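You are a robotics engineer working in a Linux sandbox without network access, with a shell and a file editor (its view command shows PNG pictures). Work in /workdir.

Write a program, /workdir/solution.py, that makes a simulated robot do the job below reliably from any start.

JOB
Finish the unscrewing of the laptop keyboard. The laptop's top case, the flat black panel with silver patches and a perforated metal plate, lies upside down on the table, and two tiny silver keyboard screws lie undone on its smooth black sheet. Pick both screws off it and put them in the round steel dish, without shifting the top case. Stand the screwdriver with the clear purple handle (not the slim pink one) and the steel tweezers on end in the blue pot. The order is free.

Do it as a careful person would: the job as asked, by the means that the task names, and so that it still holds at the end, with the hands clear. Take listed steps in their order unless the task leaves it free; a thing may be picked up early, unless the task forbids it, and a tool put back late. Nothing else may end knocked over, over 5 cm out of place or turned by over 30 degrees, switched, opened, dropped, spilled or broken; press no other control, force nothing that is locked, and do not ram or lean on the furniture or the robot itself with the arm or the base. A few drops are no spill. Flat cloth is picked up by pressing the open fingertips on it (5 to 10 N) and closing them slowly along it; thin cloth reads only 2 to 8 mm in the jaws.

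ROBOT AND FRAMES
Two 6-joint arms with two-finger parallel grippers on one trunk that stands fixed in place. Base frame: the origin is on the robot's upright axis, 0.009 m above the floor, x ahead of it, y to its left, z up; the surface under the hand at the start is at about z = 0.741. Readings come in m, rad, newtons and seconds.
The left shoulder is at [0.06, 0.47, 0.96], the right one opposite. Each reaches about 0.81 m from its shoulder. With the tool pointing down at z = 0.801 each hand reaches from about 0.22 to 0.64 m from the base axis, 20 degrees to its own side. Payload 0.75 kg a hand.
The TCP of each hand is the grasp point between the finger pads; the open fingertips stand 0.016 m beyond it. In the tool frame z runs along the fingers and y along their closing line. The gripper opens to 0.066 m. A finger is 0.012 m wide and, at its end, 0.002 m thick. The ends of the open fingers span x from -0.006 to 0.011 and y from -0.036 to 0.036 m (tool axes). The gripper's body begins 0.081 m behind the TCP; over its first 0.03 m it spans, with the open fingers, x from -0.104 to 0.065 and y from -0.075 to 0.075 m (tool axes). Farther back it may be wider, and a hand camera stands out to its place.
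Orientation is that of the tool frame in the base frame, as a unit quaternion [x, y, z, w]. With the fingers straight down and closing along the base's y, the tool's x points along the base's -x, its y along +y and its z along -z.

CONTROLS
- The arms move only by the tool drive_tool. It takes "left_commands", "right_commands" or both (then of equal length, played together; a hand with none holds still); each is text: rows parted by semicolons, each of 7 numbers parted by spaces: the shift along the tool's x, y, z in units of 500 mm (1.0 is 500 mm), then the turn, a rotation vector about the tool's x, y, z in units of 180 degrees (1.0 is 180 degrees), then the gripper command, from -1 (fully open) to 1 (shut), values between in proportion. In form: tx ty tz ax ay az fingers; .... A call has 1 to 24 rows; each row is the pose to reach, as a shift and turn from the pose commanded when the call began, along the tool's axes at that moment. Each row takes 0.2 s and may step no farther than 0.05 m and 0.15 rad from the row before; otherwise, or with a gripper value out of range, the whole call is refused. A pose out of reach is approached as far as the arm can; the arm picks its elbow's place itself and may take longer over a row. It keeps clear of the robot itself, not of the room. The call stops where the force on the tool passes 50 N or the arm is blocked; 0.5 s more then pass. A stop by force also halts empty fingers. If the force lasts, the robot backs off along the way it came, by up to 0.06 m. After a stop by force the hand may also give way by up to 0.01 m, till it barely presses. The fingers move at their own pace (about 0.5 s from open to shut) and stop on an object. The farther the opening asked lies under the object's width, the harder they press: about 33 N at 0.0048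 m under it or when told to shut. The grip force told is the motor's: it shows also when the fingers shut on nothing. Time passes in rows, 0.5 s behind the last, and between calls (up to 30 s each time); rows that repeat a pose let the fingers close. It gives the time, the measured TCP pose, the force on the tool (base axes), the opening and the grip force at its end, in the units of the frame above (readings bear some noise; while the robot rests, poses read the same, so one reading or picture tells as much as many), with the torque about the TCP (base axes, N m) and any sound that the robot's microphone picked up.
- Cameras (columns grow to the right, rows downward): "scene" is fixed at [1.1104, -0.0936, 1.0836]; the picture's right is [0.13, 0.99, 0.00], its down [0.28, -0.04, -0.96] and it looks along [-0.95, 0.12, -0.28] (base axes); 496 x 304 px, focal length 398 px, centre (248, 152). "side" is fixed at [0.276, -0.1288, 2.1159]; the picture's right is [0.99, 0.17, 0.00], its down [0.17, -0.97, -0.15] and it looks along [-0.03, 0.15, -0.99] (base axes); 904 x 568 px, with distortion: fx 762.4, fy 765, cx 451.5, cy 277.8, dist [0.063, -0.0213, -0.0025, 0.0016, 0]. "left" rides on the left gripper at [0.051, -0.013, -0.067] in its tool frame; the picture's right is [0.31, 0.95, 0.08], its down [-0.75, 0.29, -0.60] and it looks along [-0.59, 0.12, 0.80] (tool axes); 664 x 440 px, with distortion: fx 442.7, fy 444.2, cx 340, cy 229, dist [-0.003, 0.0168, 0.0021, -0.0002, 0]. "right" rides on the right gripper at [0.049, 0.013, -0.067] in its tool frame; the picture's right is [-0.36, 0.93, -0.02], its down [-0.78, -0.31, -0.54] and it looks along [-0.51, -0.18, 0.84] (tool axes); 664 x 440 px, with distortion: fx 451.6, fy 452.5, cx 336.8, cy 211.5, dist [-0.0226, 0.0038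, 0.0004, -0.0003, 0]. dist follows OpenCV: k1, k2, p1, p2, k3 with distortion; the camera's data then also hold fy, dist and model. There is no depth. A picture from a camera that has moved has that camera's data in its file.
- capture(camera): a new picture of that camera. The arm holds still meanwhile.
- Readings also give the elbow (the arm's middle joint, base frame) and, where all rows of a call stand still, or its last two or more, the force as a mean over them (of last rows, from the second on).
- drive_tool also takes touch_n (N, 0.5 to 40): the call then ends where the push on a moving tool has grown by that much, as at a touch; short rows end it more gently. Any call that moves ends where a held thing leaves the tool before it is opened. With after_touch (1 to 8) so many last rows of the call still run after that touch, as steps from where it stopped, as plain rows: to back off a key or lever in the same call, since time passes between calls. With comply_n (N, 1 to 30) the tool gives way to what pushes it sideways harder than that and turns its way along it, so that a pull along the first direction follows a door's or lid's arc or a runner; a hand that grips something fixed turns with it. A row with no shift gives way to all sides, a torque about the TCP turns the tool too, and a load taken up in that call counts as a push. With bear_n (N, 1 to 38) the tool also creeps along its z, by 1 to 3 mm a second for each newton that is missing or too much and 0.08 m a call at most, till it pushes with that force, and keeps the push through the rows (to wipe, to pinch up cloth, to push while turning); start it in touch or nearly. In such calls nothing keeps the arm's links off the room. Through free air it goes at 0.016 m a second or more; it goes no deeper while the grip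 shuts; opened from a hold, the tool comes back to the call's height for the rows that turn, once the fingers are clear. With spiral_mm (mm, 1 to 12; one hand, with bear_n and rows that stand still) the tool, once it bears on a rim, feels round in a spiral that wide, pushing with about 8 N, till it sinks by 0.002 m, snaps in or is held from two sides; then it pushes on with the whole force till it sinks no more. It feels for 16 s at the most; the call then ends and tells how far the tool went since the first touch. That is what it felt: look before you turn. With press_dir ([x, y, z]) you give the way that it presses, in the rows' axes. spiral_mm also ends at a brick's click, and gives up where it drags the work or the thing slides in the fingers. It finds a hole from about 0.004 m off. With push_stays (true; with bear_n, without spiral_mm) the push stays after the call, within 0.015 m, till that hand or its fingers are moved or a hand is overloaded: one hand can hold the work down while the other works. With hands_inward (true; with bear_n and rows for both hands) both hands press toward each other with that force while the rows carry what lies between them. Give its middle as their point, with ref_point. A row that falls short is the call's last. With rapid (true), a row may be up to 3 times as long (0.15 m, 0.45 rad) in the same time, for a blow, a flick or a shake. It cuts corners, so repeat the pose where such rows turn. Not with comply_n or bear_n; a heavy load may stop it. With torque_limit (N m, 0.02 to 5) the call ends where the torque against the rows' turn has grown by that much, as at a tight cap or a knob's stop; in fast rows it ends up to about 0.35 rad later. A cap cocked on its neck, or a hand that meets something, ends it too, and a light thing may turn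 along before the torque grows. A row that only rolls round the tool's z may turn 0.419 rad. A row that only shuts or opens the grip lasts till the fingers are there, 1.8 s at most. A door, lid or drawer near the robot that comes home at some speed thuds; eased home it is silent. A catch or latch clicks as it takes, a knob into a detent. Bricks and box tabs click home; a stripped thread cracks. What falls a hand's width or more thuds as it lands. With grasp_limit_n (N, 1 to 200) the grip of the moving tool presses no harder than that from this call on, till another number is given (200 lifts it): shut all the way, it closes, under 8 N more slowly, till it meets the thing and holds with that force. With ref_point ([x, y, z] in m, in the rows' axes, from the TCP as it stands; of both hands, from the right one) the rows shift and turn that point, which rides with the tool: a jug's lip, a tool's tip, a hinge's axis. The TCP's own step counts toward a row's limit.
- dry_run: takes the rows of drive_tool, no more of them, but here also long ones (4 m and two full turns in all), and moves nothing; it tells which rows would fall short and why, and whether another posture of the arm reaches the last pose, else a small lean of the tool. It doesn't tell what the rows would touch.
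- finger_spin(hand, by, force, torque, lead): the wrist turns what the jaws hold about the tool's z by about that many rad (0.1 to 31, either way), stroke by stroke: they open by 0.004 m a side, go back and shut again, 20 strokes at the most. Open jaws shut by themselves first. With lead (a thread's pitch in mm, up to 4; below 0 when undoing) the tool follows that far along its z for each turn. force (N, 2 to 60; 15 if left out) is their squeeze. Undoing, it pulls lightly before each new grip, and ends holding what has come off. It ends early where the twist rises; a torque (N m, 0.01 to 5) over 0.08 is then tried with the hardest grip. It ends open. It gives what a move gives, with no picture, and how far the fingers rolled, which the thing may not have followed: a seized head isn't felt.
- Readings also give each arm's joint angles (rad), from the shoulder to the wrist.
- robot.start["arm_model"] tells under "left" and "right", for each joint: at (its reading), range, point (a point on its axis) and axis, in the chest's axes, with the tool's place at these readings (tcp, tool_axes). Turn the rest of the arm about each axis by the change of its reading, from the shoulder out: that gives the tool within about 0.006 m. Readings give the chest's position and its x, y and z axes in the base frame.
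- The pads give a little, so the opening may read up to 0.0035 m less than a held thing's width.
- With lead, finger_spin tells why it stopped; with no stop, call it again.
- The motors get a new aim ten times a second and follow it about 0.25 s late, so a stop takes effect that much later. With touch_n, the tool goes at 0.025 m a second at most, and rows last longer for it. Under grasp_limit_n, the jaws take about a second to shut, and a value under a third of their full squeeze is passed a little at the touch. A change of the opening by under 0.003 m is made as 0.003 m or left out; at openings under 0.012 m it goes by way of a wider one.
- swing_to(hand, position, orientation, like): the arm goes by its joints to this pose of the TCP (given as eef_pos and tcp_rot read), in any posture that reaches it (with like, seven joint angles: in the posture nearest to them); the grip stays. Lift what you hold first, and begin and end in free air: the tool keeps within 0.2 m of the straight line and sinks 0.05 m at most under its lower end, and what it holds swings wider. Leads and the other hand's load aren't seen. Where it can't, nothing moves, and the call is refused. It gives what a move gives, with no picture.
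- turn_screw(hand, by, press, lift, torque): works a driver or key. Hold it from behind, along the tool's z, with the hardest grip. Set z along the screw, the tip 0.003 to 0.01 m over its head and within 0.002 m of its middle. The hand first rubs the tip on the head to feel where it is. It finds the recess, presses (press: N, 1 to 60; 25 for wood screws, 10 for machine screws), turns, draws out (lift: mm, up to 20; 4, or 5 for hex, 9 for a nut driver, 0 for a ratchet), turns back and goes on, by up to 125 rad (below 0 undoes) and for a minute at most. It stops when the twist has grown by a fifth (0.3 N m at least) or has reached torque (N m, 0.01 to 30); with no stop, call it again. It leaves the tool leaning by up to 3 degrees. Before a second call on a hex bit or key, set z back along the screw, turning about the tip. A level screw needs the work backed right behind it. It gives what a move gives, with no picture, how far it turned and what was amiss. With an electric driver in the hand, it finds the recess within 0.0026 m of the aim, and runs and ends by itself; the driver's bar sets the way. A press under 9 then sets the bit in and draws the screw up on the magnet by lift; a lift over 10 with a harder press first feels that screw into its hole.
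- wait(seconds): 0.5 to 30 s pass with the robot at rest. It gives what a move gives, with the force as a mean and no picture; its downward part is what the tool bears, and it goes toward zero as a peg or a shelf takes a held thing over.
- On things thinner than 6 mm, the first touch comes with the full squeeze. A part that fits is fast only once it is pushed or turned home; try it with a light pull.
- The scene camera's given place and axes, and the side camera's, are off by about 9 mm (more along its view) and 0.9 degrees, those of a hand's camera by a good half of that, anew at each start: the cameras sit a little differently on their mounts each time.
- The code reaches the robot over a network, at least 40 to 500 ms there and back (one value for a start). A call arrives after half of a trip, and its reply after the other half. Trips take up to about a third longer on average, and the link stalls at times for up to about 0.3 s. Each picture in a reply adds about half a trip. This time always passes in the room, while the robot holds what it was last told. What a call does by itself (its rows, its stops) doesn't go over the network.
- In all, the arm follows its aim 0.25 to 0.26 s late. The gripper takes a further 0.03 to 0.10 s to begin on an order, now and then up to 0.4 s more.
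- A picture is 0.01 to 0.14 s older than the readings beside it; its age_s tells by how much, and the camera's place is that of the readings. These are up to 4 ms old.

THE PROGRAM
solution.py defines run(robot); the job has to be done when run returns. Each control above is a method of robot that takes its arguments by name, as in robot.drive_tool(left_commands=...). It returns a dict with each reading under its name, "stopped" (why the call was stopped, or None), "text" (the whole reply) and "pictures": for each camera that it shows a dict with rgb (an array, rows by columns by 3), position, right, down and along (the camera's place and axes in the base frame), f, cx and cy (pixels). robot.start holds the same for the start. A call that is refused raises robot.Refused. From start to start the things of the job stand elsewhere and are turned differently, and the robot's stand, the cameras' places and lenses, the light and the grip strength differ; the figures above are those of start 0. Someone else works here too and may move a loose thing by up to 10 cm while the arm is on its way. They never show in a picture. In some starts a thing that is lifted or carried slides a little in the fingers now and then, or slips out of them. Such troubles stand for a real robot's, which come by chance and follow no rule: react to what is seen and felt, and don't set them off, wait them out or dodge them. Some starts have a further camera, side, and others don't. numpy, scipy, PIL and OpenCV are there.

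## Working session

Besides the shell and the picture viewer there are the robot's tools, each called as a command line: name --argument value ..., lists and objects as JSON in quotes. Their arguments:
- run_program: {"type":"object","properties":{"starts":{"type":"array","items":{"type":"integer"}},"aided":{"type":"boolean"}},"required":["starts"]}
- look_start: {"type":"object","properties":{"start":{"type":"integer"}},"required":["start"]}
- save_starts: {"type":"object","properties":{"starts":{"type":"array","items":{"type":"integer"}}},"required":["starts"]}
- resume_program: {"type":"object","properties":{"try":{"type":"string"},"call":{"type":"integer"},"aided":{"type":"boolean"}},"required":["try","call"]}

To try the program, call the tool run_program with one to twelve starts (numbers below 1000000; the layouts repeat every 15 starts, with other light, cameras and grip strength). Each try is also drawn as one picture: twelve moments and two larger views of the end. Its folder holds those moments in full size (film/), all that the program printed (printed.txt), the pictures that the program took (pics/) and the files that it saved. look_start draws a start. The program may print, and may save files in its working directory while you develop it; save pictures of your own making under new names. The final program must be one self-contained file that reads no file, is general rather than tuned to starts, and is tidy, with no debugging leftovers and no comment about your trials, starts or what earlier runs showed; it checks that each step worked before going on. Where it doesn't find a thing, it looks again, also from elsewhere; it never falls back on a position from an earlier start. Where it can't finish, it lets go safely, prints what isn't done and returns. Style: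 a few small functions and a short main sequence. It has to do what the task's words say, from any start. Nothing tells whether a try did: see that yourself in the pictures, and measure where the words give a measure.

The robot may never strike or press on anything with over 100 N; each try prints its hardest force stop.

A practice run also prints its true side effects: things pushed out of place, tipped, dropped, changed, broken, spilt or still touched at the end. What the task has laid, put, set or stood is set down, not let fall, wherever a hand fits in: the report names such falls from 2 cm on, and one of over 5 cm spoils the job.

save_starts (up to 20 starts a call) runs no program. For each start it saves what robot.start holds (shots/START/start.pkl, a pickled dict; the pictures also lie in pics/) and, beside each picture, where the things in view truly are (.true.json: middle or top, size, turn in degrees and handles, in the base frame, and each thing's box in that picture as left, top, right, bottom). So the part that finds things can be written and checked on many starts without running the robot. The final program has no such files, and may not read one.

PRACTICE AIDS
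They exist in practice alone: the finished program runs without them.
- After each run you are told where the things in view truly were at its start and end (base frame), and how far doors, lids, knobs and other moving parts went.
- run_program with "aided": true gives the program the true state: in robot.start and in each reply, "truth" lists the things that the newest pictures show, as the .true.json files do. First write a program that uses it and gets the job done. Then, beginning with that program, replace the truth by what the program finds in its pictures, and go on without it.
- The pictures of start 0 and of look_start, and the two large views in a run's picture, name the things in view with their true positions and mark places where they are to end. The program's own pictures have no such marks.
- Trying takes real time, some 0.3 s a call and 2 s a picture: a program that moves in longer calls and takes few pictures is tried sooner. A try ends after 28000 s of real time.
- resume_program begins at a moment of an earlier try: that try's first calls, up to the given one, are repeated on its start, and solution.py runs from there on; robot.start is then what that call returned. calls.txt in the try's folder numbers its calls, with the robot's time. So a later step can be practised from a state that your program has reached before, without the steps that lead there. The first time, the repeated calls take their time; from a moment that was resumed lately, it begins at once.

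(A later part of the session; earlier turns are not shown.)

run_program --starts '[60,61,62,63,64,66,68,69]' --aided true

```text
start 60: the program ran to its end; ended at 1719 s after 812 calls; force stops 0; side effects: keyboard screw was let fall 2 cm into its place; picture: runs/024_start60/film.png
truly, at the start (base frame, m): steel screw dish middle [0.303, 0.1, 0.752], turned -54.0 degrees; clear purple screwdriver middle [0.244, 0.242, 0.746], turned -50.0 degrees; blue tool pot middle [0.48, 0.105, 0.784], turned -110.0 degrees; steel tweezers middle [0.521, -0.175, 0.742], turned -3.0 degrees; touchpad ribbon fold middle [0.389, -0.127, 0.751], turned to -0.0 degrees (shut 0.0, open 80.0); touchpad ribbon end middle [0.4, -0.108, 0.756], turned to -0.0 degrees (shut 0.0, open 80.0); keyboard ribbon end middle [0.43, -0.177, 0.762], turned to -0.0 degrees (shut 0.0, open 80.0); keyboard ribbon fold middle [0.415, -0.181, 0.757], turned to -1.6 degrees (shut 0.0, open 80.0); touchpad ribbon root middle [0.402, -0.152, 0.749], turned to -0.5 degrees (shut 0.0, open 80.0); keyboard ribbon root middle [0.405, -0.184, 0.752], turned to -1.8 degrees (shut 0.0, open 80.0); old laptop keyboard middle [0.336, -0.203, 0.744], turned -84.0 degrees; laptop top case middle [0.343, -0.201, 0.745], turned -84.0 degrees; silver foil tape middle [0.371, -0.22, 0.747], turned to -0.0 degrees (shut 0.0, open 150.0); tweezer leaf middle [0.516, -0.175, 0.746], turned to -0.0 degrees (shut 0.0, open 3.0); right laptop speaker middle [0.579, 0.163, 0.748], turned -91.0 degrees; left laptop speaker middle [0.588, 0.283, 0.748], turned -91.0 degrees
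truly, at the end (base frame, m): steel screw dish middle [0.303, 0.099, 0.752], turned -54.0 degrees; clear purple screwdriver middle [0.487, 0.1, 0.798], turned 120.0 degrees; blue tool pot middle [0.48, 0.105, 0.784], turned -110.0 degrees; steel tweezers middle [0.495, 0.118, 0.804], turned -131.0 degrees
truly, parts that move: touchpad ribbon fold turns from 0 (shut) to 80 (open) degrees: -0 at the start, -0.5 to -0 on the way, -0.5 at the end; touchpad ribbon end turns from 0 (shut) to 80 (open) degrees: -0 at the start, -0.1 to -0 on the way, -0.1 at the end; keyboard ribbon end turns from 0 (shut) to 80 (open) degrees: -0 at the start, -0.3 to -0 on the way, -0.3 at the end; keyboard ribbon fold turns from 0 (shut) to 80 (open) degrees: -1.6 at the start, -2.4 to -1.6 on the way, -2.4 at the end; touchpad ribbon root turns from 0 (shut) to 80 (open) degrees: -0.5 at the start, -1.1 to -0.5 on the way, -1.1 at the end; keyboard ribbon root turns from 0 (shut) to 80 (open) degrees: -1.8 at the start, -2.5 to -1.8 on the way, -2.5 at the end; silver foil tape turns from 0 (shut) to 150 (open) degrees: -0 at the start, -0 to -0 on the way, -0 at the end; tweezer leaf turns from 0 (shut) to 3 (open) degrees: -0 at the start, -0 to 3.3 on the way, -0 at the end

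start 61: the program did not end by itself; ended at 1325 s after 763 calls; force stops 0; side effects: keyboard screw was let fall 4 cm into its place; picture: runs/024_start61/film.png
truly, at the start (base frame, m): steel screw dish middle [0.272, 0.087, 0.759], turned 16.0 degrees; clear purple screwdriver middle [0.416, 0.321, 0.752], turned -19.0 degrees; blue tool pot middle [0.465, 0.079, 0.79], turned 78.0 degrees; steel tweezers middle [0.617, -0.159, 0.748], turned 14.0 degrees; old laptop keyboard middle [0.342, -0.19, 0.75], turned -90.0 degrees; touchpad ribbon fold middle [0.403, -0.121, 0.758], turned to -0.0 degrees (shut 0.0, open 80.0); touchpad ribbon end middle [0.416, -0.103, 0.762], turned to -0.0 degrees (shut 0.0, open 80.0); keyboard ribbon fold middle [0.423, -0.178, 0.763], turned to -1.6 degrees (shut 0.0, open 80.0); keyboard ribbon end middle [0.438, -0.175, 0.769], turned to -0.0 degrees (shut 0.0, open 80.0); laptop top case middle [0.349, -0.189, 0.751], turned -90.0 degrees; keyboard ribbon root middle [0.412, -0.18, 0.759], turned to -1.8 degrees (shut 0.0, open 80.0); touchpad ribbon root middle [0.413, -0.147, 0.755], turned to -0.5 degrees (shut 0.0, open 80.0); silver foil tape middle [0.374, -0.211, 0.753], turned to -0.0 degrees (shut 0.0, open 150.0); right laptop speaker middle [0.57, 0.239, 0.754], turned -121.0 degrees; hard drive middle [0.612, 0.184, 0.754], turned -121.0 degrees; tweezer leaf middle [0.612, -0.16, 0.752], turned to -0.0 degrees (shut 0.0, open 3.0)
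truly, at the end (base frame, m): steel screw dish middle [0.272, 0.085, 0.759], turned 16.0 degrees; clear purple screwdriver middle [0.468, 0.071, 0.805], turned 133.0 degrees; blue tool pot middle [0.465, 0.079, 0.79], turned 78.0 degrees; steel tweezers middle [0.624, -0.1, 0.751], turned -19.0 degrees
truly, parts that move: touchpad ribbon fold turns from 0 (shut) to 80 (open) degrees: -0 at the start, -0.4 to -0 on the way, -0.4 at the end; touchpad ribbon end turns from 0 (shut) to 80 (open) degrees: -0 at the start, -0.1 to -0 on the way, -0.1 at the end; keyboard ribbon fold turns from 0 (shut) to 80 (open) degrees: -1.6 at the start, -2.3 to -1.6 on the way, -2.3 at the end; keyboard ribbon end turns from 0 (shut) to 80 (open) degrees: -0 at the start, -0.2 to -0 on the way, -0.2 at the end; keyboard ribbon root turns from 0 (shut) to 80 (open) degrees: -1.8 at the start, -2.4 to -1.8 on the way, -2.4 at the end; touchpad ribbon root turns from 0 (shut) to 80 (open) degrees: -0.5 at the start, -1 to -0.5 on the way, -1 at the end; silver foil tape turns from 0 (shut) to 150 (open) degrees: -0 at the start, -0 to -0 on the way, -0 at the end; tweezer leaf turns from 0 (shut) to 3 (open) degrees: -0 at the start, -0 to -0 on the way, -0 at the end

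682/408 locate tweezers [631.3 -91.3 745.1] 345.0 0.2 <624 -100 751 y-19.0 t90 z[0.747, 0.756]>
tweezers into the pot: the tweezers is not where it was seen
696/414 locate pot [468.3  80.7 746. ] 0.0 0.8 <465 79 790 y78.0 t0 z[0.747, 0.832]>
704/419 locate screwdriver [415.7 323.3 746. ] 342.0 0.6 <416 321 752 y-19.0 t2 z[0.743, 0.761]>
704/419 plan 0.69 left 109.5 [5. 0.] 1.0
726/429 line_up 5 [-0.3  -0.03 -0.04]
726/430 shifted 0.05 0.93 <416 321 752 y-19.0 t2 z[0.743, 0.761]>
746/447 touch [-0.5 -1.3 -0.9 -0.5 -1.1 -0.9 -0.7 -2.3 -1.3 -0.4 -1.4 -1.5 -0.7 -0.8  0.  -0.1  0. ] 14.43
746/447 at [ 1.06 -1.13 -1.53]
749/448 width 9.6
REFUSED swing_to it found no way there; nothing moved
763/452 rows [-0.81 -0.06  1.96 -0.18 -0.4   0.1 ] [-0.82 -0.04  1.95 -0.19 -0.42  0.11]
769/456 disturbed pot 0 995 1042 <465 79 790 y78.0 t0 z[0.747, 0.832]>
772/458 disturbed pot 0 995 1042 <465 79 790 y78.0 t0 z[0.747, 0.832]>
776/460 disturbed pot 8 995 1042 <465 79 790 y78.0 t0 z[0.747, 0.832]>
776/460 down [-0.96  0.   -0.28] [-0.37  0.53 -0.53] 9.6 <624 -100 751 y-19.0 t90 z[0.747, 0.756]> <473 74 818 y140.0 t80 z[0.75, 0.886]>
792/468 locate pot [468.3  80.2 746.5] 0.0 0.8 <465 79 790 y78.0 t0 z[0.747, 0.832]>
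792/468 END 0.05 <468 71 805 y133.0 t103 z[0.746, 0.863]> <465 79 790 y78.0 t0 z[0.747, 0.832]>
980/577 survey 34 ('top', 0.63) ('dis', 0.78) ('pot', 0.28) ('scr', 0.05) ('twe', 0.1)
1013/580 locate dish [276.5  85.6 746.6] 0.0 0.83 <272 85 759 y16.0 t0 z[0.747, 0.77]>
1013/580 specks [0, -1, 0] [0.38] 0.0
1020/584 case [ 354.4 -187.3  746.6] 270.0 0.53 <349 -188 751 y-90.0 t0 z[0.747, 0.756]>
1027/587 case [ 354.4 -187.3  746.6] 270.0 0.5 <349 -188 751 y-90.0 t0 z[0.747, 0.756]>
1034/590 case [ 354.4 -187.3  746.6] 270.0 0.43 <349 -188 751 y-90.0 t0 z[0.747, 0.756]>
1034/590 specks [1, 0, 0] [] 0.01
1042/594 case [ 354.4 -187.3  746.8] 270.0 0.54 <349 -188 751 y-90.0 t0 z[0.747, 0.756]>
1042/594 specks [1, 0, 0] [] 0.01
1050/597 case [ 354.4 -187.3  746.8] 270.0 0.56 <349 -188 751 y-90.0 t0 z[0.747, 0.756]>
1050/597 specks [1, 0, 0] [] 0.08
1063/603 specks [-1, 0, 1] [] 0.02
1074/609 specks [-1, 0, 1] [] 0.01
1088/616 specks [-1, 0, 1] [] 0.03
1102/622 specks [-1, 0, 1] [] 0.01
1115/628 specks [-1, 0, 1] [] 0.03
1127/634 specks [-1, 0, 1] [] 0.07
1141/640 specks [-1, 0, 1] [] 0.01
1153/646 specks [-1, 0, 1] [] 0.01
1164/652 specks [-1, 0, 1] [] 0.03
second screw into the dish: no loose screw is to be seen
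tweezers into the pot: the tool is nowhere to be seen

start 62: the program did not end by itself; ended at 348 s after 256 calls; force stops 0; side effects: keyboard screw was let fall 4 cm into its place; picture: runs/024_start62/film.png
truly, at the start (base frame, m): steel screw dish middle [0.364, 0.03, 0.755], turned -113.0 degrees; clear purple screwdriver middle [0.387, 0.295, 0.749], turned 56.0 degrees; blue tool pot middle [0.428, 0.16, 0.786], turned 129.0 degrees; steel tweezers middle [0.523, -0.023, 0.744], turned -5.0 degrees; touchpad ribbon end middle [0.408, -0.135, 0.759], turned to -0.0 degrees (shut 0.0, open 80.0); touchpad ribbon fold middle [0.394, -0.152, 0.754], turned to -0.0 degrees (shut 0.0, open 80.0); touchpad ribbon root middle [0.402, -0.179, 0.752], turned to -0.5 degrees (shut 0.0, open 80.0); keyboard ribbon end middle [0.426, -0.209, 0.765], turned to -0.0 degrees (shut 0.0, open 80.0); keyboard ribbon fold middle [0.411, -0.211, 0.76], turned to -1.6 degrees (shut 0.0, open 80.0); keyboard ribbon root middle [0.4, -0.212, 0.755], turned to -1.8 degrees (shut 0.0, open 80.0); old laptop keyboard middle [0.329, -0.218, 0.747], turned -93.0 degrees; laptop top case middle [0.336, -0.218, 0.748], turned -93.0 degrees; silver foil tape middle [0.361, -0.241, 0.75], turned to -0.0 degrees (shut 0.0, open 150.0); tweezer leaf middle [0.518, -0.022, 0.749], turned to -0.0 degrees (shut 0.0, open 3.0); hard drive middle [0.619, 0.126, 0.75], turned -143.0 degrees; yellow-capped precision screwdriver middle [0.698, -0.132, 0.749], turned -7.0 degrees
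truly, at the end (base frame, m): steel screw dish middle [0.364, 0.03, 0.755], turned -113.0 degrees; clear purple screwdriver middle [0.387, 0.295, 0.749], turned 56.0 degrees; blue tool pot middle [0.428, 0.16, 0.786], turned 129.0 degrees; steel tweezers middle [0.523, -0.023, 0.744], turned -5.0 degrees; keyboard ribbon end middle [0.426, -0.209, 0.765], turned to -0.2 degrees (shut 0.0, open 80.0); keyboard ribbon fold middle [0.411, -0.211, 0.76], turned to -2.1 degrees (shut 0.0, open 80.0); keyboard ribbon root middle [0.4, -0.212, 0.755], turned to -2.2 degrees (shut 0.0, open 80.0); touchpad ribbon root middle [0.402, -0.179, 0.752], turned to -0.9 degrees (shut 0.0, open 80.0); silver foil tape middle [0.361, -0.241, 0.75], turned to -0.0 degrees (shut 0.0, open 150.0); touchpad ribbon end middle [0.408, -0.135, 0.758], turned to -0.0 degrees (shut 0.0, open 80.0); touchpad ribbon fold middle [0.394, -0.152, 0.754], turned to -0.3 degrees (shut 0.0, open 80.0); laptop top case middle [0.336, -0.218, 0.748], turned -93.0 degrees; old laptop keyboard middle [0.329, -0.218, 0.747], turned -93.0 degrees; tweezer leaf middle [0.518, -0.022, 0.749], turned to -0.0 degrees (shut 0.0, open 3.0); yellow-capped precision screwdriver middle [0.698, -0.132, 0.749], turned -7.0 degrees; screwdriver bit middle [0.699, -0.156, 0.746], turned 54.0 degrees
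truly, parts that move: touchpad ribbon end turns from 0 (shut) to 80 (open) degrees: -0 at the start, -0 to -0 on the way, -0 at the end; touchpad ribbon fold turns from 0 (shut) to 80 (open) degrees: -0 at the start, -0.3 to -0 on the way, -0.3 at the end; touchpad ribbon root turns from 0 (shut) to 80 (open) degrees: -0.5 at the start, -0.9 to -0.5 on the way, -0.9 at the end; keyboard ribbon end turns from 0 (shut) to 80 (open) degrees: -0 at the start, -0.2 to -0 on the way, -0.2 at the end; keyboard ribbon fold turns from 0 (shut) to 80 (open) degrees: -1.6 at the start, -2.1 to -1.6 on the way, -2.1 at the end; keyboard ribbon root turns from 0 (shut) to 80 (open) degrees: -1.8 at the start, -2.2 to -1.8 on the way, -2.2 at the end; silver foil tape turns from 0 (shut) to 150 (open) degrees: -0 at the start, -0 to -0 on the way, -0 at the end; tweezer leaf turns from 0 (shut) to 3 (open) degrees: -0 at the start, -0 to -0 on the way, -0 at the end
1, 0, 0] [0.59] 0.0
152/109 hover [array([-0.7751, -0.4601,  0.    ])] <280 -129 751.0 t0> <264 -181 751.0 t0>
155/112 line_up 3 [0.74 0.49 0.02]
169/128 touch [-0.4 -1.3 -0.7 -1.3 -2.2 -0.4 -2.2 -1.6 -0.2 -1.2 -1.8 -0.4 -1.7  0.   0.   0. ] 9.16
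170/129 eased 0.0
170/129 at [ 1.21 -0.69  0.49]
172/130 width 3.7
179/135 DROPPED [ 280.  -161.9  788.9] <280 -129 751.0 t0> <287 -166 750.0 t59>
first screw into the dish: dropped on purpose
190/141 locate dish [366.3  30.5 742.6] 0.0 0.91 <364 30 755 y-113.0 t0 z[0.744, 0.766]>
190/141 specks [0, -1, 0] [] 0.02
194/144 case [ 339.  -217.5  742.3] 267.5 0.39 <336 -218 748 y-93.0 t0 z[0.744, 0.752]>
198/147 case [ 339.  -217.5  742.3] 267.0 0.45 <336 -218 748 y-93.0 t0 z[0.744, 0.752]>
204/150 case [ 339.  -216.3  742.2] 267.0 0.52 <336 -218 748 y-93.0 t0 z[0.744, 0.752]>
204/150 specks [1, 0, 0] [0.53] 0.01
215/155 line_up 1 [-0.59 -0.47 -0.03]
215/156 specks [1, 0, 0] [0.56] -0.0
215/156 hover [array([-0.7751, -0.4601,  0.    ])] <280 -129 751.0 t0> <287 -166 750.0 t59>
215/156 line_up 0 [-0.21 -0.72 -0.03]
228/171 touch [-2.8 -0.6 -1.5 -1.2 -0.9 -0.2 -3.  -0.5 -1.  -0.6 -3.1 -1.4 -0.7  0.   0. ] 12.99
229/172 eased -0.1
229/172 at [-0.09  2.17  0.54]
232/173 width 3.7
244/182 line_up 3 [-0.58 -0.24 -0.02]
244/183 disturbed dish 14 1434 2223 <364 30 755 y-113.0 t0 z[0.744, 0.766]>
246/184 line_up 0 [-0.37  0.09 -0.  ]
254/193 touch [-2.5 -1.5 -2.  -1.4 -2.5 -3.1 -0.8  0.   0.1] 4.69
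255/194 eased -0.1
267/201 locate dish [365.8  31.  742.1] 0.0 0.9 <364 30 755 y-113.0 t0 z[0.744, 0.766]>
267/201 specks [0, -1, 0] [0.32] 0.01
267/201 END <364 17 749.0 t0> <364 30 755 y-113.0 t0 z[0.744, 0.766]>
271/204 locate dish [366.3  31.  741.9] 0.0 0.91 <364 30 755 y-113.0 t0 z[0.744, 0.766]>
271/204 specks [0, -1, 0] [0.28] 0.01
275/207 case [ 340.2 -217.5  741.8] 267.5 0.39 <336 -218 748 y-93.0 t0 z[0.744, 0.752]>
279/210 case [ 339.  -217.5  741.8] 267.0 0.45 <336 -218 748 y-93.0 t0 z[0.744, 0.752]>
285/213 case [ 339.  -216.3  741.7] 267.0 0.52 <336 -218 748 y-93.0 t0 z[0.744, 0.752]>
285/213 specks [1, 0, 0] [] 0.0
290/216 case [ 339.  -215.1  741.9] 267.0 0.54 <336 -218 748 y-93.0 t0 z[0.744, 0.752]>
290/216 specks [1, 0, 0] [] 0.0
295/219 case [ 339.  -215.1  741.8] 267.0 0.58 <336 -218 748 y-93.0 t0 z[0.744, 0.752]>
295/219 specks [1, 0, 0] [] 0.01
306/225 specks [-1, 0, 1] [] 0.01
315/232 specks [-1, 0, 1] [] 0.01
323/238 specks [-1, 0, 1] [] 0.02
331/244 specks [-1, 0, 1] [] 0.01
340/250 specks [-1, 0, 1] [] 0.0

start 63: the program did not end by itself; ended at 492 s after 335 calls; force stops 0; side effects: tweezers is still touched; tweezers leaf is still touched; picture: runs/024_start63/film.png
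truly, at the start (base frame, m): steel screw dish middle [0.26, -0.882, 0.771], turned -68.0 degrees; clear purple screwdriver middle [0.393, -0.708, 0.765], turned 106.0 degrees; blue tool pot middle [0.426, -0.911, 0.802], turned 160.0 degrees; steel tweezers middle [0.196, -1.054, 0.76], turned -41.0 degrees; keyboard ribbon end middle [0.031, -0.896, 0.781], turned to -0.0 degrees (shut 0.0, open 80.0); touchpad ribbon end middle [0.101, -0.867, 0.775], turned to -0.0 degrees (shut 0.0, open 80.0); keyboard ribbon fold middle [0.027, -0.882, 0.776], turned to -1.6 degrees (shut 0.0, open 80.0); touchpad ribbon fold middle [0.082, -0.856, 0.77], turned to -0.0 degrees (shut 0.0, open 80.0); touchpad ribbon root middle [0.057, -0.868, 0.768], turned to -0.5 degrees (shut 0.0, open 80.0); laptop top case middle [0.009, -0.809, 0.764], turned -174.0 degrees; silver foil tape middle [-0.011, -0.837, 0.766], turned to -0.0 degrees (shut 0.0, open 150.0); old laptop keyboard middle [0.007, -0.803, 0.763], turned -174.0 degrees; tweezer leaf middle [0.192, -1.051, 0.765], turned to -0.0 degrees (shut 0.0, open 3.0)
truly, at the end (base frame, m): steel screw dish middle [0.26, -0.883, 0.771], turned -68.0 degrees; clear purple screwdriver middle [0.393, -0.708, 0.765], turned 106.0 degrees; blue tool pot middle [0.426, -0.911, 0.802], turned 160.0 degrees; steel tweezers middle [0.287, -1.137, 0.814], turned -19.0 degrees; tweezer leaf middle [0.283, -1.136, 0.809], turned to 0.3 degrees (shut 0.0, open 3.0); long black and orange screwdriver middle [0.238, -1.193, 0.768], turned -75.0 degrees; thick black screwdriver middle [0.219, -1.192, 0.769], turned -76.0 degrees; slim pink screwdriver middle [0.185, -1.155, 0.763], turned 99.0 degrees; yellow-capped precision screwdriver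 middle [0.146, -1.149, 0.765], turned -70.0 degrees; hard drive middle [0.353, -1.096, 0.766], turned -173.0 degrees; right laptop speaker middle [0.37, -1.029, 0.766], turned -173.0 degrees; crumpled tissue middle [0.204, -1.302, 0.765]; opened laptop middle [0.44, -1.107, 0.767], turned -173.0 degrees; laptop battery middle [0.445, -1.176, 0.768], turned -173.0 degrees; clear scrap bag middle [0.152, -1.32, 0.766]; laptop screen lid middle [0.454, -1.214, 0.874], turned to 94.2 degrees (shut 0.0, open 130.0)
truly, parts that move: keyboard ribbon end turns from 0 (shut) to 80 (open) degrees: -0 at the start, -0.2 to -0 on the way, -0.2 at the end; touchpad ribbon end turns from 0 (shut) to 80 (open) degrees: -0 at the start, -0.1 to -0 on the way, -0.1 at the end; keyboard ribbon fold turns from 0 (shut) to 80 (open) degrees: -1.6 at the start, -2.3 to -1.6 on the way, -2.3 at the end; touchpad ribbon fold turns from 0 (shut) to 80 (open) degrees: -0 at the start, -0.5 to -0 on the way, -0.5 at the end; touchpad ribbon root turns from 0 (shut) to 80 (open) degrees: -0.5 at the start, -1 to -0.5 on the way, -1 at the end; silver foil tape turns from 0 (shut) to 150 (open) degrees: -0 at the start, -0 to -0 on the way, -0 at the end; tweezer leaf turns from 0 (shut) to 3 (open) degrees: -0 at the start, -0 to 0.4 on the way, 0.3 at the end; keyboard ribbon root turns from 0 (shut) to 80 (open) degrees: -1.8 at the start, -2.4 to -1.8 on the way, -2.4 at the end
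73 touch [-1.2 -3.1 -1.  -1.1 -1.1 -2.6 -1.2 -2.4  0.  -0.1 -0.1] 7.4
236/174 eased 0.4
250/182 locate dish [ 266.1 -878.1  758.7] 0.0 0.93 <260 -883 771 y-68.0 t0 z[0.76, 0.782]>
250/182 specks [0, -1, 0] [0.34] 0.0
250/182 END <248 -885 765.0 t0> <260 -883 771 y-68.0 t0 z[0.76, 0.782]>
253/185 locate dish [ 266.1 -878.1  758.6] 0.0 0.93 <260 -883 771 y-68.0 t0 z[0.76, 0.782]>
253/185 specks [0, -1, 0] [0.35] 0.0
259/188 case [  13.4 -806.9  758.6] 186.5 0.5 <8 -810 764 y-174.0 t0 z[0.76, 0.768]>
264/191 case [  13.4 -806.9  758.6] 186.5 0.4 <8 -810 764 y-174.0 t0 z[0.76, 0.768]>
269/194 case [  13.4 -806.9  758.6] 186.5 0.44 <8 -810 764 y-174.0 t0 z[0.76, 0.768]>
269/194 specks [1, 0, 0] [] 0.03
274/197 case [  13.4 -808.1  758.7] 186.5 0.47 <8 -810 764 y-174.0 t0 z[0.76, 0.768]>
274/197 specks [1, 0, 0] [] 0.09
281/201 case [  14.5 -806.9  758.6] 186.5 0.59 <8 -810 764 y-174.0 t0 z[0.76, 0.768]>
281/201 specks [1, 0, 0] [] 0.13
291/207 specks [-1, 0, 1] [] 0.04
299/213 specks [-1, 0, 1] [] 0.1
309/220 specks [-1, 0, 1] [] 0.01
318/226 specks [-1, 0, 1] [] 0.14
326/232 specks [-1, 0, 1] [] 0.01
339/239 specks [-1, 0, 1] [] 0.19
347/245 specks [-1, 0, 1] [] 0.03
355/251 specks [-1, 0, 1] [] 0.06
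365/258 specks [-1, 0, 1] [] 0.03
second screw into the dish: no loose screw is to be seen
373/263 locate pot [ 432.6 -905.1  758.5] 0.0 0.78 <426 -911 802 y160.0 t0 z[0.76, 0.845]>
378/267 locate tweezers [  204.1 -1051.1   758.5] 319.5 0.82 <196 -1054 760 y-41.0 t0 z[0.76, 0.761]>
378/267 plan 0.59 right 114.5 [5. 0.] 1.0
389/272 line_up 0 [0.61 0.03 0.01]
389/273 shifted 0.0 0.77 <196 -1054 760 y-41.0 t0 z[0.76, 0.761]>
404/286 touch [-0.8 -3.8  0.1 -1.7 -0.1 -6.  -1.3 -0.3 -0.9 -4.5  0.  -0.1 -0.1] 9.71
404/286 at [0.1  0.2  0.99]
406/287 width 7.8
421/296 DROPPED [  249.3 -1048.2   877.1] <289 -1131 779 y-19.0 t163 z[0.761, 0.797]>
tweezers into the pot: dropped on purpose
438/303 locate pot [ 432.6 -905.6  758.4] 0.0 0.76 <426 -911 802 y160.0 t0 z[0.76, 0.845]>
444/307 locate tweezers [  214.1 -1096.1   758.4] 158.5 0.07 <289 -1131 779 y-19.0 t163 z[0.761, 0.797]>
450/310 locate tweezers [  249.6 -1110.1   758.5] 158.5 0.26 <289 -1131 779 y-19.0 t163 z[0.761, 0.797]>
450/310 plan 22.2 right 67.5 [-35.    4.7] 0.82
469/318 line_up 2 [-0.08  0.84 -0.24]
469/319 shifted 0.0 0.56 <289 -1131 779 y-19.0 t163 z[0.761, 0.797]>
486/333 touch [-1.5  0.  -2.9 -4.  -2.4  0.4 -1.  -2.9 -0.9 -0.1 -3.  -0.2  0.1 -0.3] 11.12
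486/333 at [-2.71  2.77  1.85]
489/334 width 7.8

start 64: the program did not end by itself; ended at 362 s after 256 calls; force stops 0; side effects: keyboard screw was let fall 3 cm into its place; picture: runs/024_start64/film.png
truly, at the start (base frame, m): steel screw dish middle [0.266, 0.066, 0.766], turned 175.0 degrees; clear purple screwdriver middle [0.374, 0.363, 0.76], turned 61.0 degrees; blue tool pot middle [0.48, 0.212, 0.797], turned -105.0 degrees; steel tweezers middle [0.523, -0.124, 0.755], turned 26.0 degrees; keyboard ribbon end middle [0.412, -0.151, 0.776], turned to -0.0 degrees (shut 0.0, open 80.0); keyboard ribbon fold middle [0.397, -0.154, 0.771], turned to -1.6 degrees (shut 0.0, open 80.0); touchpad ribbon fold middle [0.376, -0.097, 0.765], turned to -0.0 degrees (shut 0.0, open 80.0); touchpad ribbon end middle [0.389, -0.079, 0.77], turned to -0.0 degrees (shut 0.0, open 80.0); keyboard ribbon root middle [0.387, -0.156, 0.766], turned to -1.8 degrees (shut 0.0, open 80.0); touchpad ribbon root middle [0.387, -0.123, 0.763], turned to -0.5 degrees (shut 0.0, open 80.0); laptop top case middle [0.324, -0.166, 0.759], turned -89.0 degrees; silver foil tape middle [0.349, -0.188, 0.761], turned to -0.0 degrees (shut 0.0, open 150.0); old laptop keyboard middle [0.316, -0.167, 0.758], turned -89.0 degrees; tweezer leaf middle [0.518, -0.126, 0.76], turned to -0.0 degrees (shut 0.0, open 3.0); yellow-capped precision screwdriver middle [0.662, -0.053, 0.76], turned -7.0 degrees; screwdriver bit middle [0.687, -0.078, 0.757], turned 23.0 degrees
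truly, at the end (base frame, m): steel screw dish middle [0.265, 0.066, 0.766], turned 175.0 degrees; keyboard screw middle [0.271, -0.113, 0.762], turned -9.0 degrees; clear purple screwdriver middle [0.374, 0.363, 0.76], turned 61.0 degrees; blue tool pot middle [0.48, 0.212, 0.797], turned -105.0 degrees; steel tweezers middle [0.523, -0.124, 0.755], turned 26.0 degrees; old laptop keyboard middle [0.316, -0.166, 0.758], turned -89.0 degrees; silver foil tape middle [0.349, -0.187, 0.761], turned to -0.0 degrees (shut 0.0, open 150.0); keyboard ribbon fold middle [0.397, -0.153, 0.771], turned to -2.2 degrees (shut 0.0, open 80.0); laptop top case middle [0.324, -0.165, 0.759], turned -89.0 degrees; keyboard ribbon end middle [0.412, -0.15, 0.776], turned to -0.2 degrees (shut 0.0, open 80.0); keyboard ribbon root middle [0.386, -0.155, 0.766], turned to -2.3 degrees (shut 0.0, open 80.0); touchpad ribbon root middle [0.387, -0.122, 0.763], turned to -0.9 degrees (shut 0.0, open 80.0); touchpad ribbon fold middle [0.376, -0.096, 0.765], turned to -0.4 degrees (shut 0.0, open 80.0); touchpad ribbon end middle [0.389, -0.078, 0.769], turned to -0.1 degrees (shut 0.0, open 80.0); tweezer leaf middle [0.518, -0.126, 0.76], turned to -0.0 degrees (shut 0.0, open 3.0); yellow-capped precision screwdriver middle [0.662, -0.053, 0.76], turned -7.0 degrees
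truly, parts that move: keyboard ribbon end turns from 0 (shut) to 80 (open) degrees: -0 at the start, -0.2 to -0 on the way, -0.2 at the end; keyboard ribbon fold turns from 0 (shut) to 80 (open) degrees: -1.6 at the start, -2.2 to -1.6 on the way, -2.2 at the end; touchpad ribbon fold turns from 0 (shut) to 80 (open) degrees: -0 at the start, -0.4 to -0 on the way, -0.4 at the end; touchpad ribbon end turns from 0 (shut) to 80 (open) degrees: -0 at the start, -0.1 to -0 on the way, -0.1 at the end; keyboard ribbon root turns from 0 (shut) to 80 (open) degrees: -1.8 at the start, -2.3 to -1.8 on the way, -2.3 at the end; touchpad ribbon root turns from 0 (shut) to 80 (open) degrees: -0.5 at the start, -0.9 to -0.5 on the way, -0.9 at the end; silver foil tape turns from 0 (shut) to 150 (open) degrees: -0 at the start, -0 to -0 on the way, -0 at the end; tweezer leaf turns from 0 (shut) to 3 (open) degrees: -0 at the start, -0 to -0 on the way, -0 at the end
23 line_up 0 [ 0.73 -0.52 -0.  ]
178/124 specks [1, 0, 0] [0.53] -0.0
178/124 hover [array([-0.25, -0.5 ,  0.  ])] <264 -80 762.0 t0> <256 -133 762.0 t0>
182/127 line_up 3 [-0.51 -0.8  -0.03]
196/143 touch [-1.4 -0.1 -1.2 -2.3 -0.1 -0.7 -2.4 -1.2 -2.2 -1.3 -1.2 -0.9 -1.1  0.   0.   0. ] 11.27
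197/144 eased 0.1
197/144 at [-2.4   1.34  0.74]
200/145 width 3.8
206/150 DROPPED [ 265.4 -115.1  802. ] <264 -80 762.0 t0> <272 -113 762.0 t180>
first screw into the dish: dropped on purpose
217/156 locate dish [262.5  65.7 754.3] 0.0 0.87 <266 66 766 y175.0 t0 z[0.755, 0.777]>
217/156 specks [0, -1, 0] [] 0.0
221/159 case [ 318.7 -166.8  754.3] 270.5 0.5 <324 -166 759 y-89.0 t0 z[0.755, 0.763]>
226/162 case [ 318.7 -166.8  754.3] 270.5 0.45 <324 -166 759 y-89.0 t0 z[0.755, 0.763]>
231/165 case [ 318.7 -165.6  754.2] 270.0 0.5 <324 -166 759 y-89.0 t0 z[0.755, 0.763]>
231/165 specks [1, 0, 0] [0.5] 0.03
243/171 line_up 2 [ 0.25 -0.64 -0.01]
243/172 specks [1, 0, 0] [0.53] 0.0
243/172 hover [array([-0.25,  0.5 ,  0.  ])] <264 -80 762.0 t0> <272 -113 762.0 t180>
243/172 line_up 0 [ 0.38 -0.39 -0.  ]
258/187 touch [ 0.  -1.9 -0.1 -2.1 -0.4 -3.4 -0.2 -1.4 -2.  -0.2 -2.9 -0.7 -0.7 -0.1  0.2] 9.81
259/188 eased 0.1
259/188 at [ 0.4  -0.36  1.43]
261/189 width 3.8
270/194 line_up 0 [-0.02 -0.87 -0.05]
270/195 disturbed dish 11 1452 1860 <266 66 766 y175.0 t0 z[0.755, 0.777]>
274/198 line_up 2 [-0.42 -0.79 -0.02]
285/210 touch [-3.9 -1.  -1.1 -4.6 -1.4 -1.5 -0.5 -1.1 -2.3  0.  -0.2  0. ] 14.16
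286/211 eased 0.1
296/217 locate dish [263.5  65.2 753.4] 0.0 0.82 <265 66 766 y175.0 t0 z[0.755, 0.777]>
296/217 specks [0, -1, 0] [0.29] 0.0
296/217 END <265 53 760.0 t0> <271 -113 762.0 t180> <265 66 766 y175.0 t0 z[0.755, 0.777]>
299/220 locate dish [263.5  65.2 753. ] 0.0 0.84 <265 66 766 y175.0 t0 z[0.755, 0.777]>
299/220 specks [0, -1, 0] [0.31] 0.0
304/223 case [ 318.7 -166.8  752.8] 270.5 0.47 <324 -165 759 y-89.0 t0 z[0.755, 0.763]>
309/226 case [ 318.7 -166.8  752.9] 270.5 0.45 <324 -165 759 y-89.0 t0 z[0.755, 0.763]>
314/229 case [ 318.7 -165.6  753. ] 270.0 0.51 <324 -165 759 y-89.0 t0 z[0.755, 0.763]>
314/229 specks [1, 0, 0] [] 0.03
323/232 case [ 318.7 -165.6  752.9] 270.5 0.53 <324 -165 759 y-89.0 t0 z[0.755, 0.763]>
323/232 specks [1, 0, 0] [] 0.01
329/235 case [ 318.7 -165.6  753.2] 270.0 0.56 <324 -165 759 y-89.0 t0 z[0.755, 0.763]>
329/235 specks [1, 0, 0] [] 0.12
339/241 specks [-1, 0, 1] [] 0.02
348/247 specks [-1, 0, 1] [] 0.02
356/253 specks [-1, 0, 1] [] 0.01

start 66: the program did not end by itself; ended at 735 s after 494 calls; force stops 0; side effects: keyboard screw was let fall 4 cm into its place; picture: runs/024_start66/film.png
truly, at the start (base frame, m): steel screw dish middle [0.469, -0.595, 0.769], turned -99.0 degrees; clear purple screwdriver middle [0.726, -0.58, 0.763], turned -21.0 degrees; blue tool pot middle [0.511, -0.768, 0.801], turned 94.0 degrees; steel tweezers middle [0.356, -0.941, 0.759], turned -108.0 degrees
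truly, at the end (base frame, m): steel screw dish middle [0.469, -0.595, 0.769], turned -99.0 degrees; clear purple screwdriver middle [0.506, -0.76, 0.816], turned -29.0 degrees; blue tool pot middle [0.511, -0.767, 0.801], turned 94.0 degrees; keyboard ribbon end middle [0.271, -0.906, 0.778], turned to -0.4 degrees (shut 0.0, open 80.0); silver foil tape middle [0.204, -0.876, 0.764], turned to -0.0 degrees (shut 0.0, open 150.0); keyboard ribbon fold middle [0.26, -0.895, 0.774], turned to -2.9 degrees (shut 0.0, open 80.0); keyboard ribbon root middle [0.252, -0.887, 0.769], turned to -3.0 degrees (shut 0.0, open 80.0); laptop top case middle [0.207, -0.842, 0.762], turned -144.0 degrees; old laptop keyboard middle [0.202, -0.837, 0.761], turned -144.0 degrees; touchpad ribbon root middle [0.278, -0.868, 0.766], turned to -1.4 degrees (shut 0.0, open 80.0); touchpad ribbon fold middle [0.294, -0.844, 0.768], turned to -0.8 degrees (shut 0.0, open 80.0)
truly, parts that move: touchpad ribbon fold turns from 0 (shut) to 80 (open) degrees: -0 at the start, -0.8 to -0 on the way, -0.8 at the end; keyboard ribbon end turns from 0 (shut) to 80 (open) degrees: -0 at the start, -0.4 to -0 on the way, -0.4 at the end; touchpad ribbon root turns from 0 (shut) to 80 (open) degrees: -0.5 at the start, -1.4 to -0.5 on the way, -1.4 at the end; keyboard ribbon fold turns from 0 (shut) to 80 (open) degrees: -1.6 at the start, -2.9 to -1.6 on the way, -2.9 at the end; keyboard ribbon root turns from 0 (shut) to 80 (open) degrees: -1.8 at the start, -3 to -1.8 on the way, -3 at the end; silver foil tape turns from 0 (shut) to 150 (open) degrees: -0 at the start, -0 to -0 on the way, -0 at the end; tweezer leaf turns from 0 (shut) to 3 (open) degrees: -0 at the start, -0 to -0 on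 the way, -0 at the end; touchpad ribbon end turns from 0 (shut) to 80 (open) degrees: -0 at the start, -0.1 to -0 on the way, -0.1 at the end
e
540/381 locate pot [ 507.4 -770.1  756.3] 0.0 0.76 <511 -768 801 y94.0 t0 z[0.758, 0.843]>
545/384 locate tweezers [ 381.9 -915.6  756.3] 216.0 0.86 <387 -913 763 y-144.0 t177 z[0.759, 0.767]>
545/384 plan 0.8 right 114.5 [0. 0.] 1.0
558/389 line_up 0 [-0.23  0.03 -0.01]
558/390 shifted 0.0 0.85 <387 -913 763 y-144.0 t177 z[0.759, 0.767]>
574/405 touch [ 0.  -0.7 -4.  -0.2 -2.1 -2.  -1.7 -3.3 -0.9 -3.1 -0.4 -2.7  0.  -0.1 -0.1] 17.82
574/405 at [-0.23  0.14  1.49]
576/406 width 7.7
REFUSED swing_to it found no way there; nothing moved
591/411 rows [-0.58  0.18  1.97  0.09 -0.35 -0.06] [-0.58  0.16  1.98  0.09 -0.36 -0.06]
596/415 disturbed pot 0 770 818 <511 -768 801 y94.0 t0 z[0.758, 0.843]>
598/417 disturbed pot 0 770 818 <511 -768 801 y94.0 t0 z[0.758, 0.843]>
602/419 disturbed pot 2 770 818 <511 -768 801 y94.0 t0 z[0.758, 0.843]>
602/419 down [-0.96  0.   -0.3 ] [-0.5  -1.74  0.29] 7.7 <521 -777 826 y144.0 t110 z[0.767, 0.885]> <726 -580 763 y-21.0 t2 z[0.754, 0.772]>
617/426 locate pot [ 507.4 -770.1  756.2] 0.0 0.68 <511 -768 801 y94.0 t0 z[0.758, 0.843]>
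617/426 END 0.09 <518 -769 814 y138.0 t108 z[0.762, 0.865]> <511 -768 801 y94.0 t0 z[0.758, 0.843]>
623/429 locate pot [ 507.4 -770.1  756.2] 0.0 0.65 <511 -768 801 y94.0 t0 z[0.758, 0.843]>
628/433 locate screwdriver [ 721.8 -582.2  756.2] 339.0 0.37 <726 -580 763 y-21.0 t2 z[0.754, 0.772]>
628/433 plan 0.89 right 109.5 [25.  0.] 0.91
647/441 line_up 1 [-0.86  0.22 -0.43]
647/442 shifted 0.03 1.0 <726 -580 763 y-21.0 t2 z[0.754, 0.772]>
662/457 touch [-1.  -1.5 -2.3 -4.3  0.  -2.1 -0.1 -4.3 -1.9 -1.9 -1.1 -2.4  0.1 -0.1  0. ] 15.32
662/457 at [-1.98 -0.57  3.58]
664/458 width 9.6
REFUSED swing_to it found no way there; nothing moved
678/462 rows [-0.35  0.24  1.66 -0.15  0.08 -1.33] [-0.36  0.21  1.67 -0.14  0.07 -1.33]
REFUSED swing_to it found no way there; nothing moved
688/464 rows [-0.59 -0.14  2.2  -0.12 -0.54  0.09] [-0.6  -0.15  2.21 -0.13 -0.54  0.11]
693/468 disturbed pot 2 768 818 <511 -768 801 y94.0 t0 z[0.758, 0.843]>
695/470 disturbed pot 0 766 818 <511 -768 801 y94.0 t0 z[0.758, 0.843]>
699/472 disturbed pot 0 766 818 <511 -768 801 y94.0 t0 z[0.758, 0.843]>
699/472 down [-0.97  0.   -0.23] [1.   0.92 1.45] 9.6 <518 -769 814 y138.0 t108 z[0.762, 0.865]> <508 -751 828 y-28.0 t104 z[0.761, 0.895]>
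714/479 locate pot [ 507.4 -770.1  756.1] 0.0 0.69 <511 -767 801 y94.0 t0 z[0.758, 0.843]>
714/479 END 0.04 <506 -760 816 y-29.0 t99 z[0.757, 0.874]> <511 -767 801 y94.0 t0 z[0.758, 0.843]>

start 68: the program ran to its end; ended at 804 s after 521 calls; force stops 0; side effects: keyboard screw was let fall 4 cm into its place; picture: runs/024_start68/film.png
truly, at the start (base frame, m): steel screw dish middle [0.265, 0.02, 0.752], turned -94.0 degrees; clear purple screwdriver middle [0.426, 0.147, 0.746], turned -50.0 degrees; blue tool pot middle [0.442, 0.026, 0.783], turned 88.0 degrees; steel tweezers middle [0.476, -0.157, 0.741], turned -81.0 degrees; right laptop speaker middle [0.585, 0.057, 0.747], turned -95.0 degrees; keyboard ribbon end middle [0.384, -0.253, 0.762], turned to -0.0 degrees (shut 0.0, open 80.0); touchpad ribbon end middle [0.375, -0.178, 0.756], turned to -0.0 degrees (shut 0.0, open 80.0); touchpad ribbon fold middle [0.359, -0.193, 0.751], turned to -0.0 degrees (shut 0.0, open 80.0); keyboard ribbon fold middle [0.369, -0.253, 0.757], turned to -1.6 degrees (shut 0.0, open 80.0); keyboard ribbon root middle [0.358, -0.253, 0.752], turned to -1.8 degrees (shut 0.0, open 80.0); touchpad ribbon root middle [0.364, -0.221, 0.749], turned to -0.5 degrees (shut 0.0, open 80.0); old laptop keyboard middle [0.287, -0.251, 0.744], turned -100.0 degrees; laptop top case middle [0.294, -0.251, 0.745], turned -100.0 degrees; silver foil tape middle [0.315, -0.277, 0.747], turned to -0.0 degrees (shut 0.0, open 150.0); left laptop speaker middle [0.603, 0.176, 0.747], turned -95.0 degrees; tweezer leaf middle [0.475, -0.152, 0.746], turned to -0.0 degrees (shut 0.0, open 3.0)
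truly, at the end (base frame, m): steel screw dish middle [0.264, 0.019, 0.752], turned -94.0 degrees; clear purple screwdriver middle [0.449, 0.022, 0.798], turned 137.0 degrees; blue tool pot middle [0.442, 0.026, 0.783], turned 89.0 degrees; steel tweezers middle [0.533, -0.083, 0.745], turned -83.0 degrees; keyboard ribbon end middle [0.384, -0.254, 0.761], turned to -0.3 degrees (shut 0.0, open 80.0); silver foil tape middle [0.316, -0.278, 0.747], turned to -0.0 degrees (shut 0.0, open 150.0); keyboard ribbon fold middle [0.369, -0.254, 0.757], turned to -2.4 degrees (shut 0.0, open 80.0); keyboard ribbon root middle [0.358, -0.254, 0.752], turned to -2.5 degrees (shut 0.0, open 80.0)
truly, parts that move: keyboard ribbon end turns from 0 (shut) to 80 (open) degrees: -0 at the start, -0.3 to -0 on the way, -0.3 at the end; touchpad ribbon end turns from 0 (shut) to 80 (open) degrees: -0 at the start, -0.1 to -0 on the way, -0.1 at the end; touchpad ribbon fold turns from 0 (shut) to 80 (open) degrees: -0 at the start, -0.5 to -0 on the way, -0.5 at the end; keyboard ribbon fold turns from 0 (shut) to 80 (open) degrees: -1.6 at the start, -2.4 to -1.6 on the way, -2.4 at the end; keyboard ribbon root turns from 0 (shut) to 80 (open) degrees: -1.8 at the start, -2.5 to -1.8 on the way, -2.5 at the end; touchpad ribbon root turns from 0 (shut) to 80 (open) degrees: -0.5 at the start, -1.1 to -0.5 on the way, -1.1 at the end; silver foil tape turns from 0 (shut) to 150 (open) degrees: -0 at the start, -0 to -0 on the way, -0 at the end; tweezer leaf turns from 0 (shut) to 3 (open) degrees: -0 at the start, -0 to 0.5 on the way, -0 at the end

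start 69: the program ran to its end; ended at 1651 s after 855 calls; force stops 0; side effects: keyboard screw was let fall 4 cm into its place; picture: runs/024_start69/film.png
truly, at the start (base frame, m): steel screw dish middle [0.36, 0.025, 0.766], turned 94.0 degrees; clear purple screwdriver middle [0.373, 0.166, 0.76], turned -145.0 degrees; blue tool pot middle [0.499, 0.167, 0.797], turned 120.0 degrees; steel tweezers middle [0.518, -0.176, 0.755], turned -81.0 degrees; keyboard ribbon end middle [0.423, -0.208, 0.776], turned to -0.0 degrees (shut 0.0, open 80.0); keyboard ribbon fold middle [0.408, -0.208, 0.771], turned to -1.6 degrees (shut 0.0, open 80.0); keyboard ribbon root middle [0.397, -0.208, 0.766], turned to -1.8 degrees (shut 0.0, open 80.0); silver foil tape middle [0.355, -0.234, 0.761], turned to -0.0 degrees (shut 0.0, open 150.0); touchpad ribbon root middle [0.403, -0.176, 0.763], turned to -0.5 degrees (shut 0.0, open 80.0); laptop top case middle [0.333, -0.208, 0.759], turned -99.0 degrees; touchpad ribbon fold middle [0.397, -0.149, 0.765], turned to -0.0 degrees (shut 0.0, open 80.0); touchpad ribbon end middle [0.413, -0.133, 0.769], turned to -0.0 degrees (shut 0.0, open 80.0); old laptop keyboard middle [0.326, -0.208, 0.757], turned -99.0 degrees; tweezer leaf middle [0.517, -0.171, 0.759], turned to -0.0 degrees (shut 0.0, open 3.0); right laptop speaker middle [0.626, 0.105, 0.761], turned -77.0 degrees; left laptop speaker middle [0.605, 0.223, 0.761], turned -77.0 degrees
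truly, at the end (base frame, m): steel screw dish middle [0.36, 0.025, 0.766], turned 94.0 degrees; clear purple screwdriver middle [0.495, 0.177, 0.812], turned -110.0 degrees; blue tool pot middle [0.499, 0.168, 0.797], turned 120.0 degrees; steel tweezers middle [0.518, 0.154, 0.82], turned 135.0 degrees; silver foil tape middle [0.355, -0.233, 0.761], turned to -0.0 degrees (shut 0.0, open 150.0)
truly, parts that move: keyboard ribbon end turns from 0 (shut) to 80 (open) degrees: -0 at the start, -0.3 to -0 on the way, -0.3 at the end; keyboard ribbon fold turns from 0 (shut) to 80 (open) degrees: -1.6 at the start, -2.4 to -1.6 on the way, -2.4 at the end; keyboard ribbon root turns from 0 (shut) to 80 (open) degrees: -1.8 at the start, -2.5 to -1.8 on the way, -2.5 at the end; silver foil tape turns from 0 (shut) to 150 (open) degrees: -0 at the start, -0 to -0 on the way, -0 at the end; touchpad ribbon root turns from 0 (shut) to 80 (open) degrees: -0.5 at the start, -1 to -0.5 on the way, -1 at the end; touchpad ribbon fold turns from 0 (shut) to 80 (open) degrees: -0 at the start, -0.5 to -0 on the way, -0.5 at the end; touchpad ribbon end turns from 0 (shut) to 80 (open) degrees: -0 at the start, -0.1 to -0 on the way, -0.1 at the end; tweezer leaf turns from 0 (shut) to 3 (open) degrees: -0 at the start, -0 to 0.5 on the way, -0 at the end
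```

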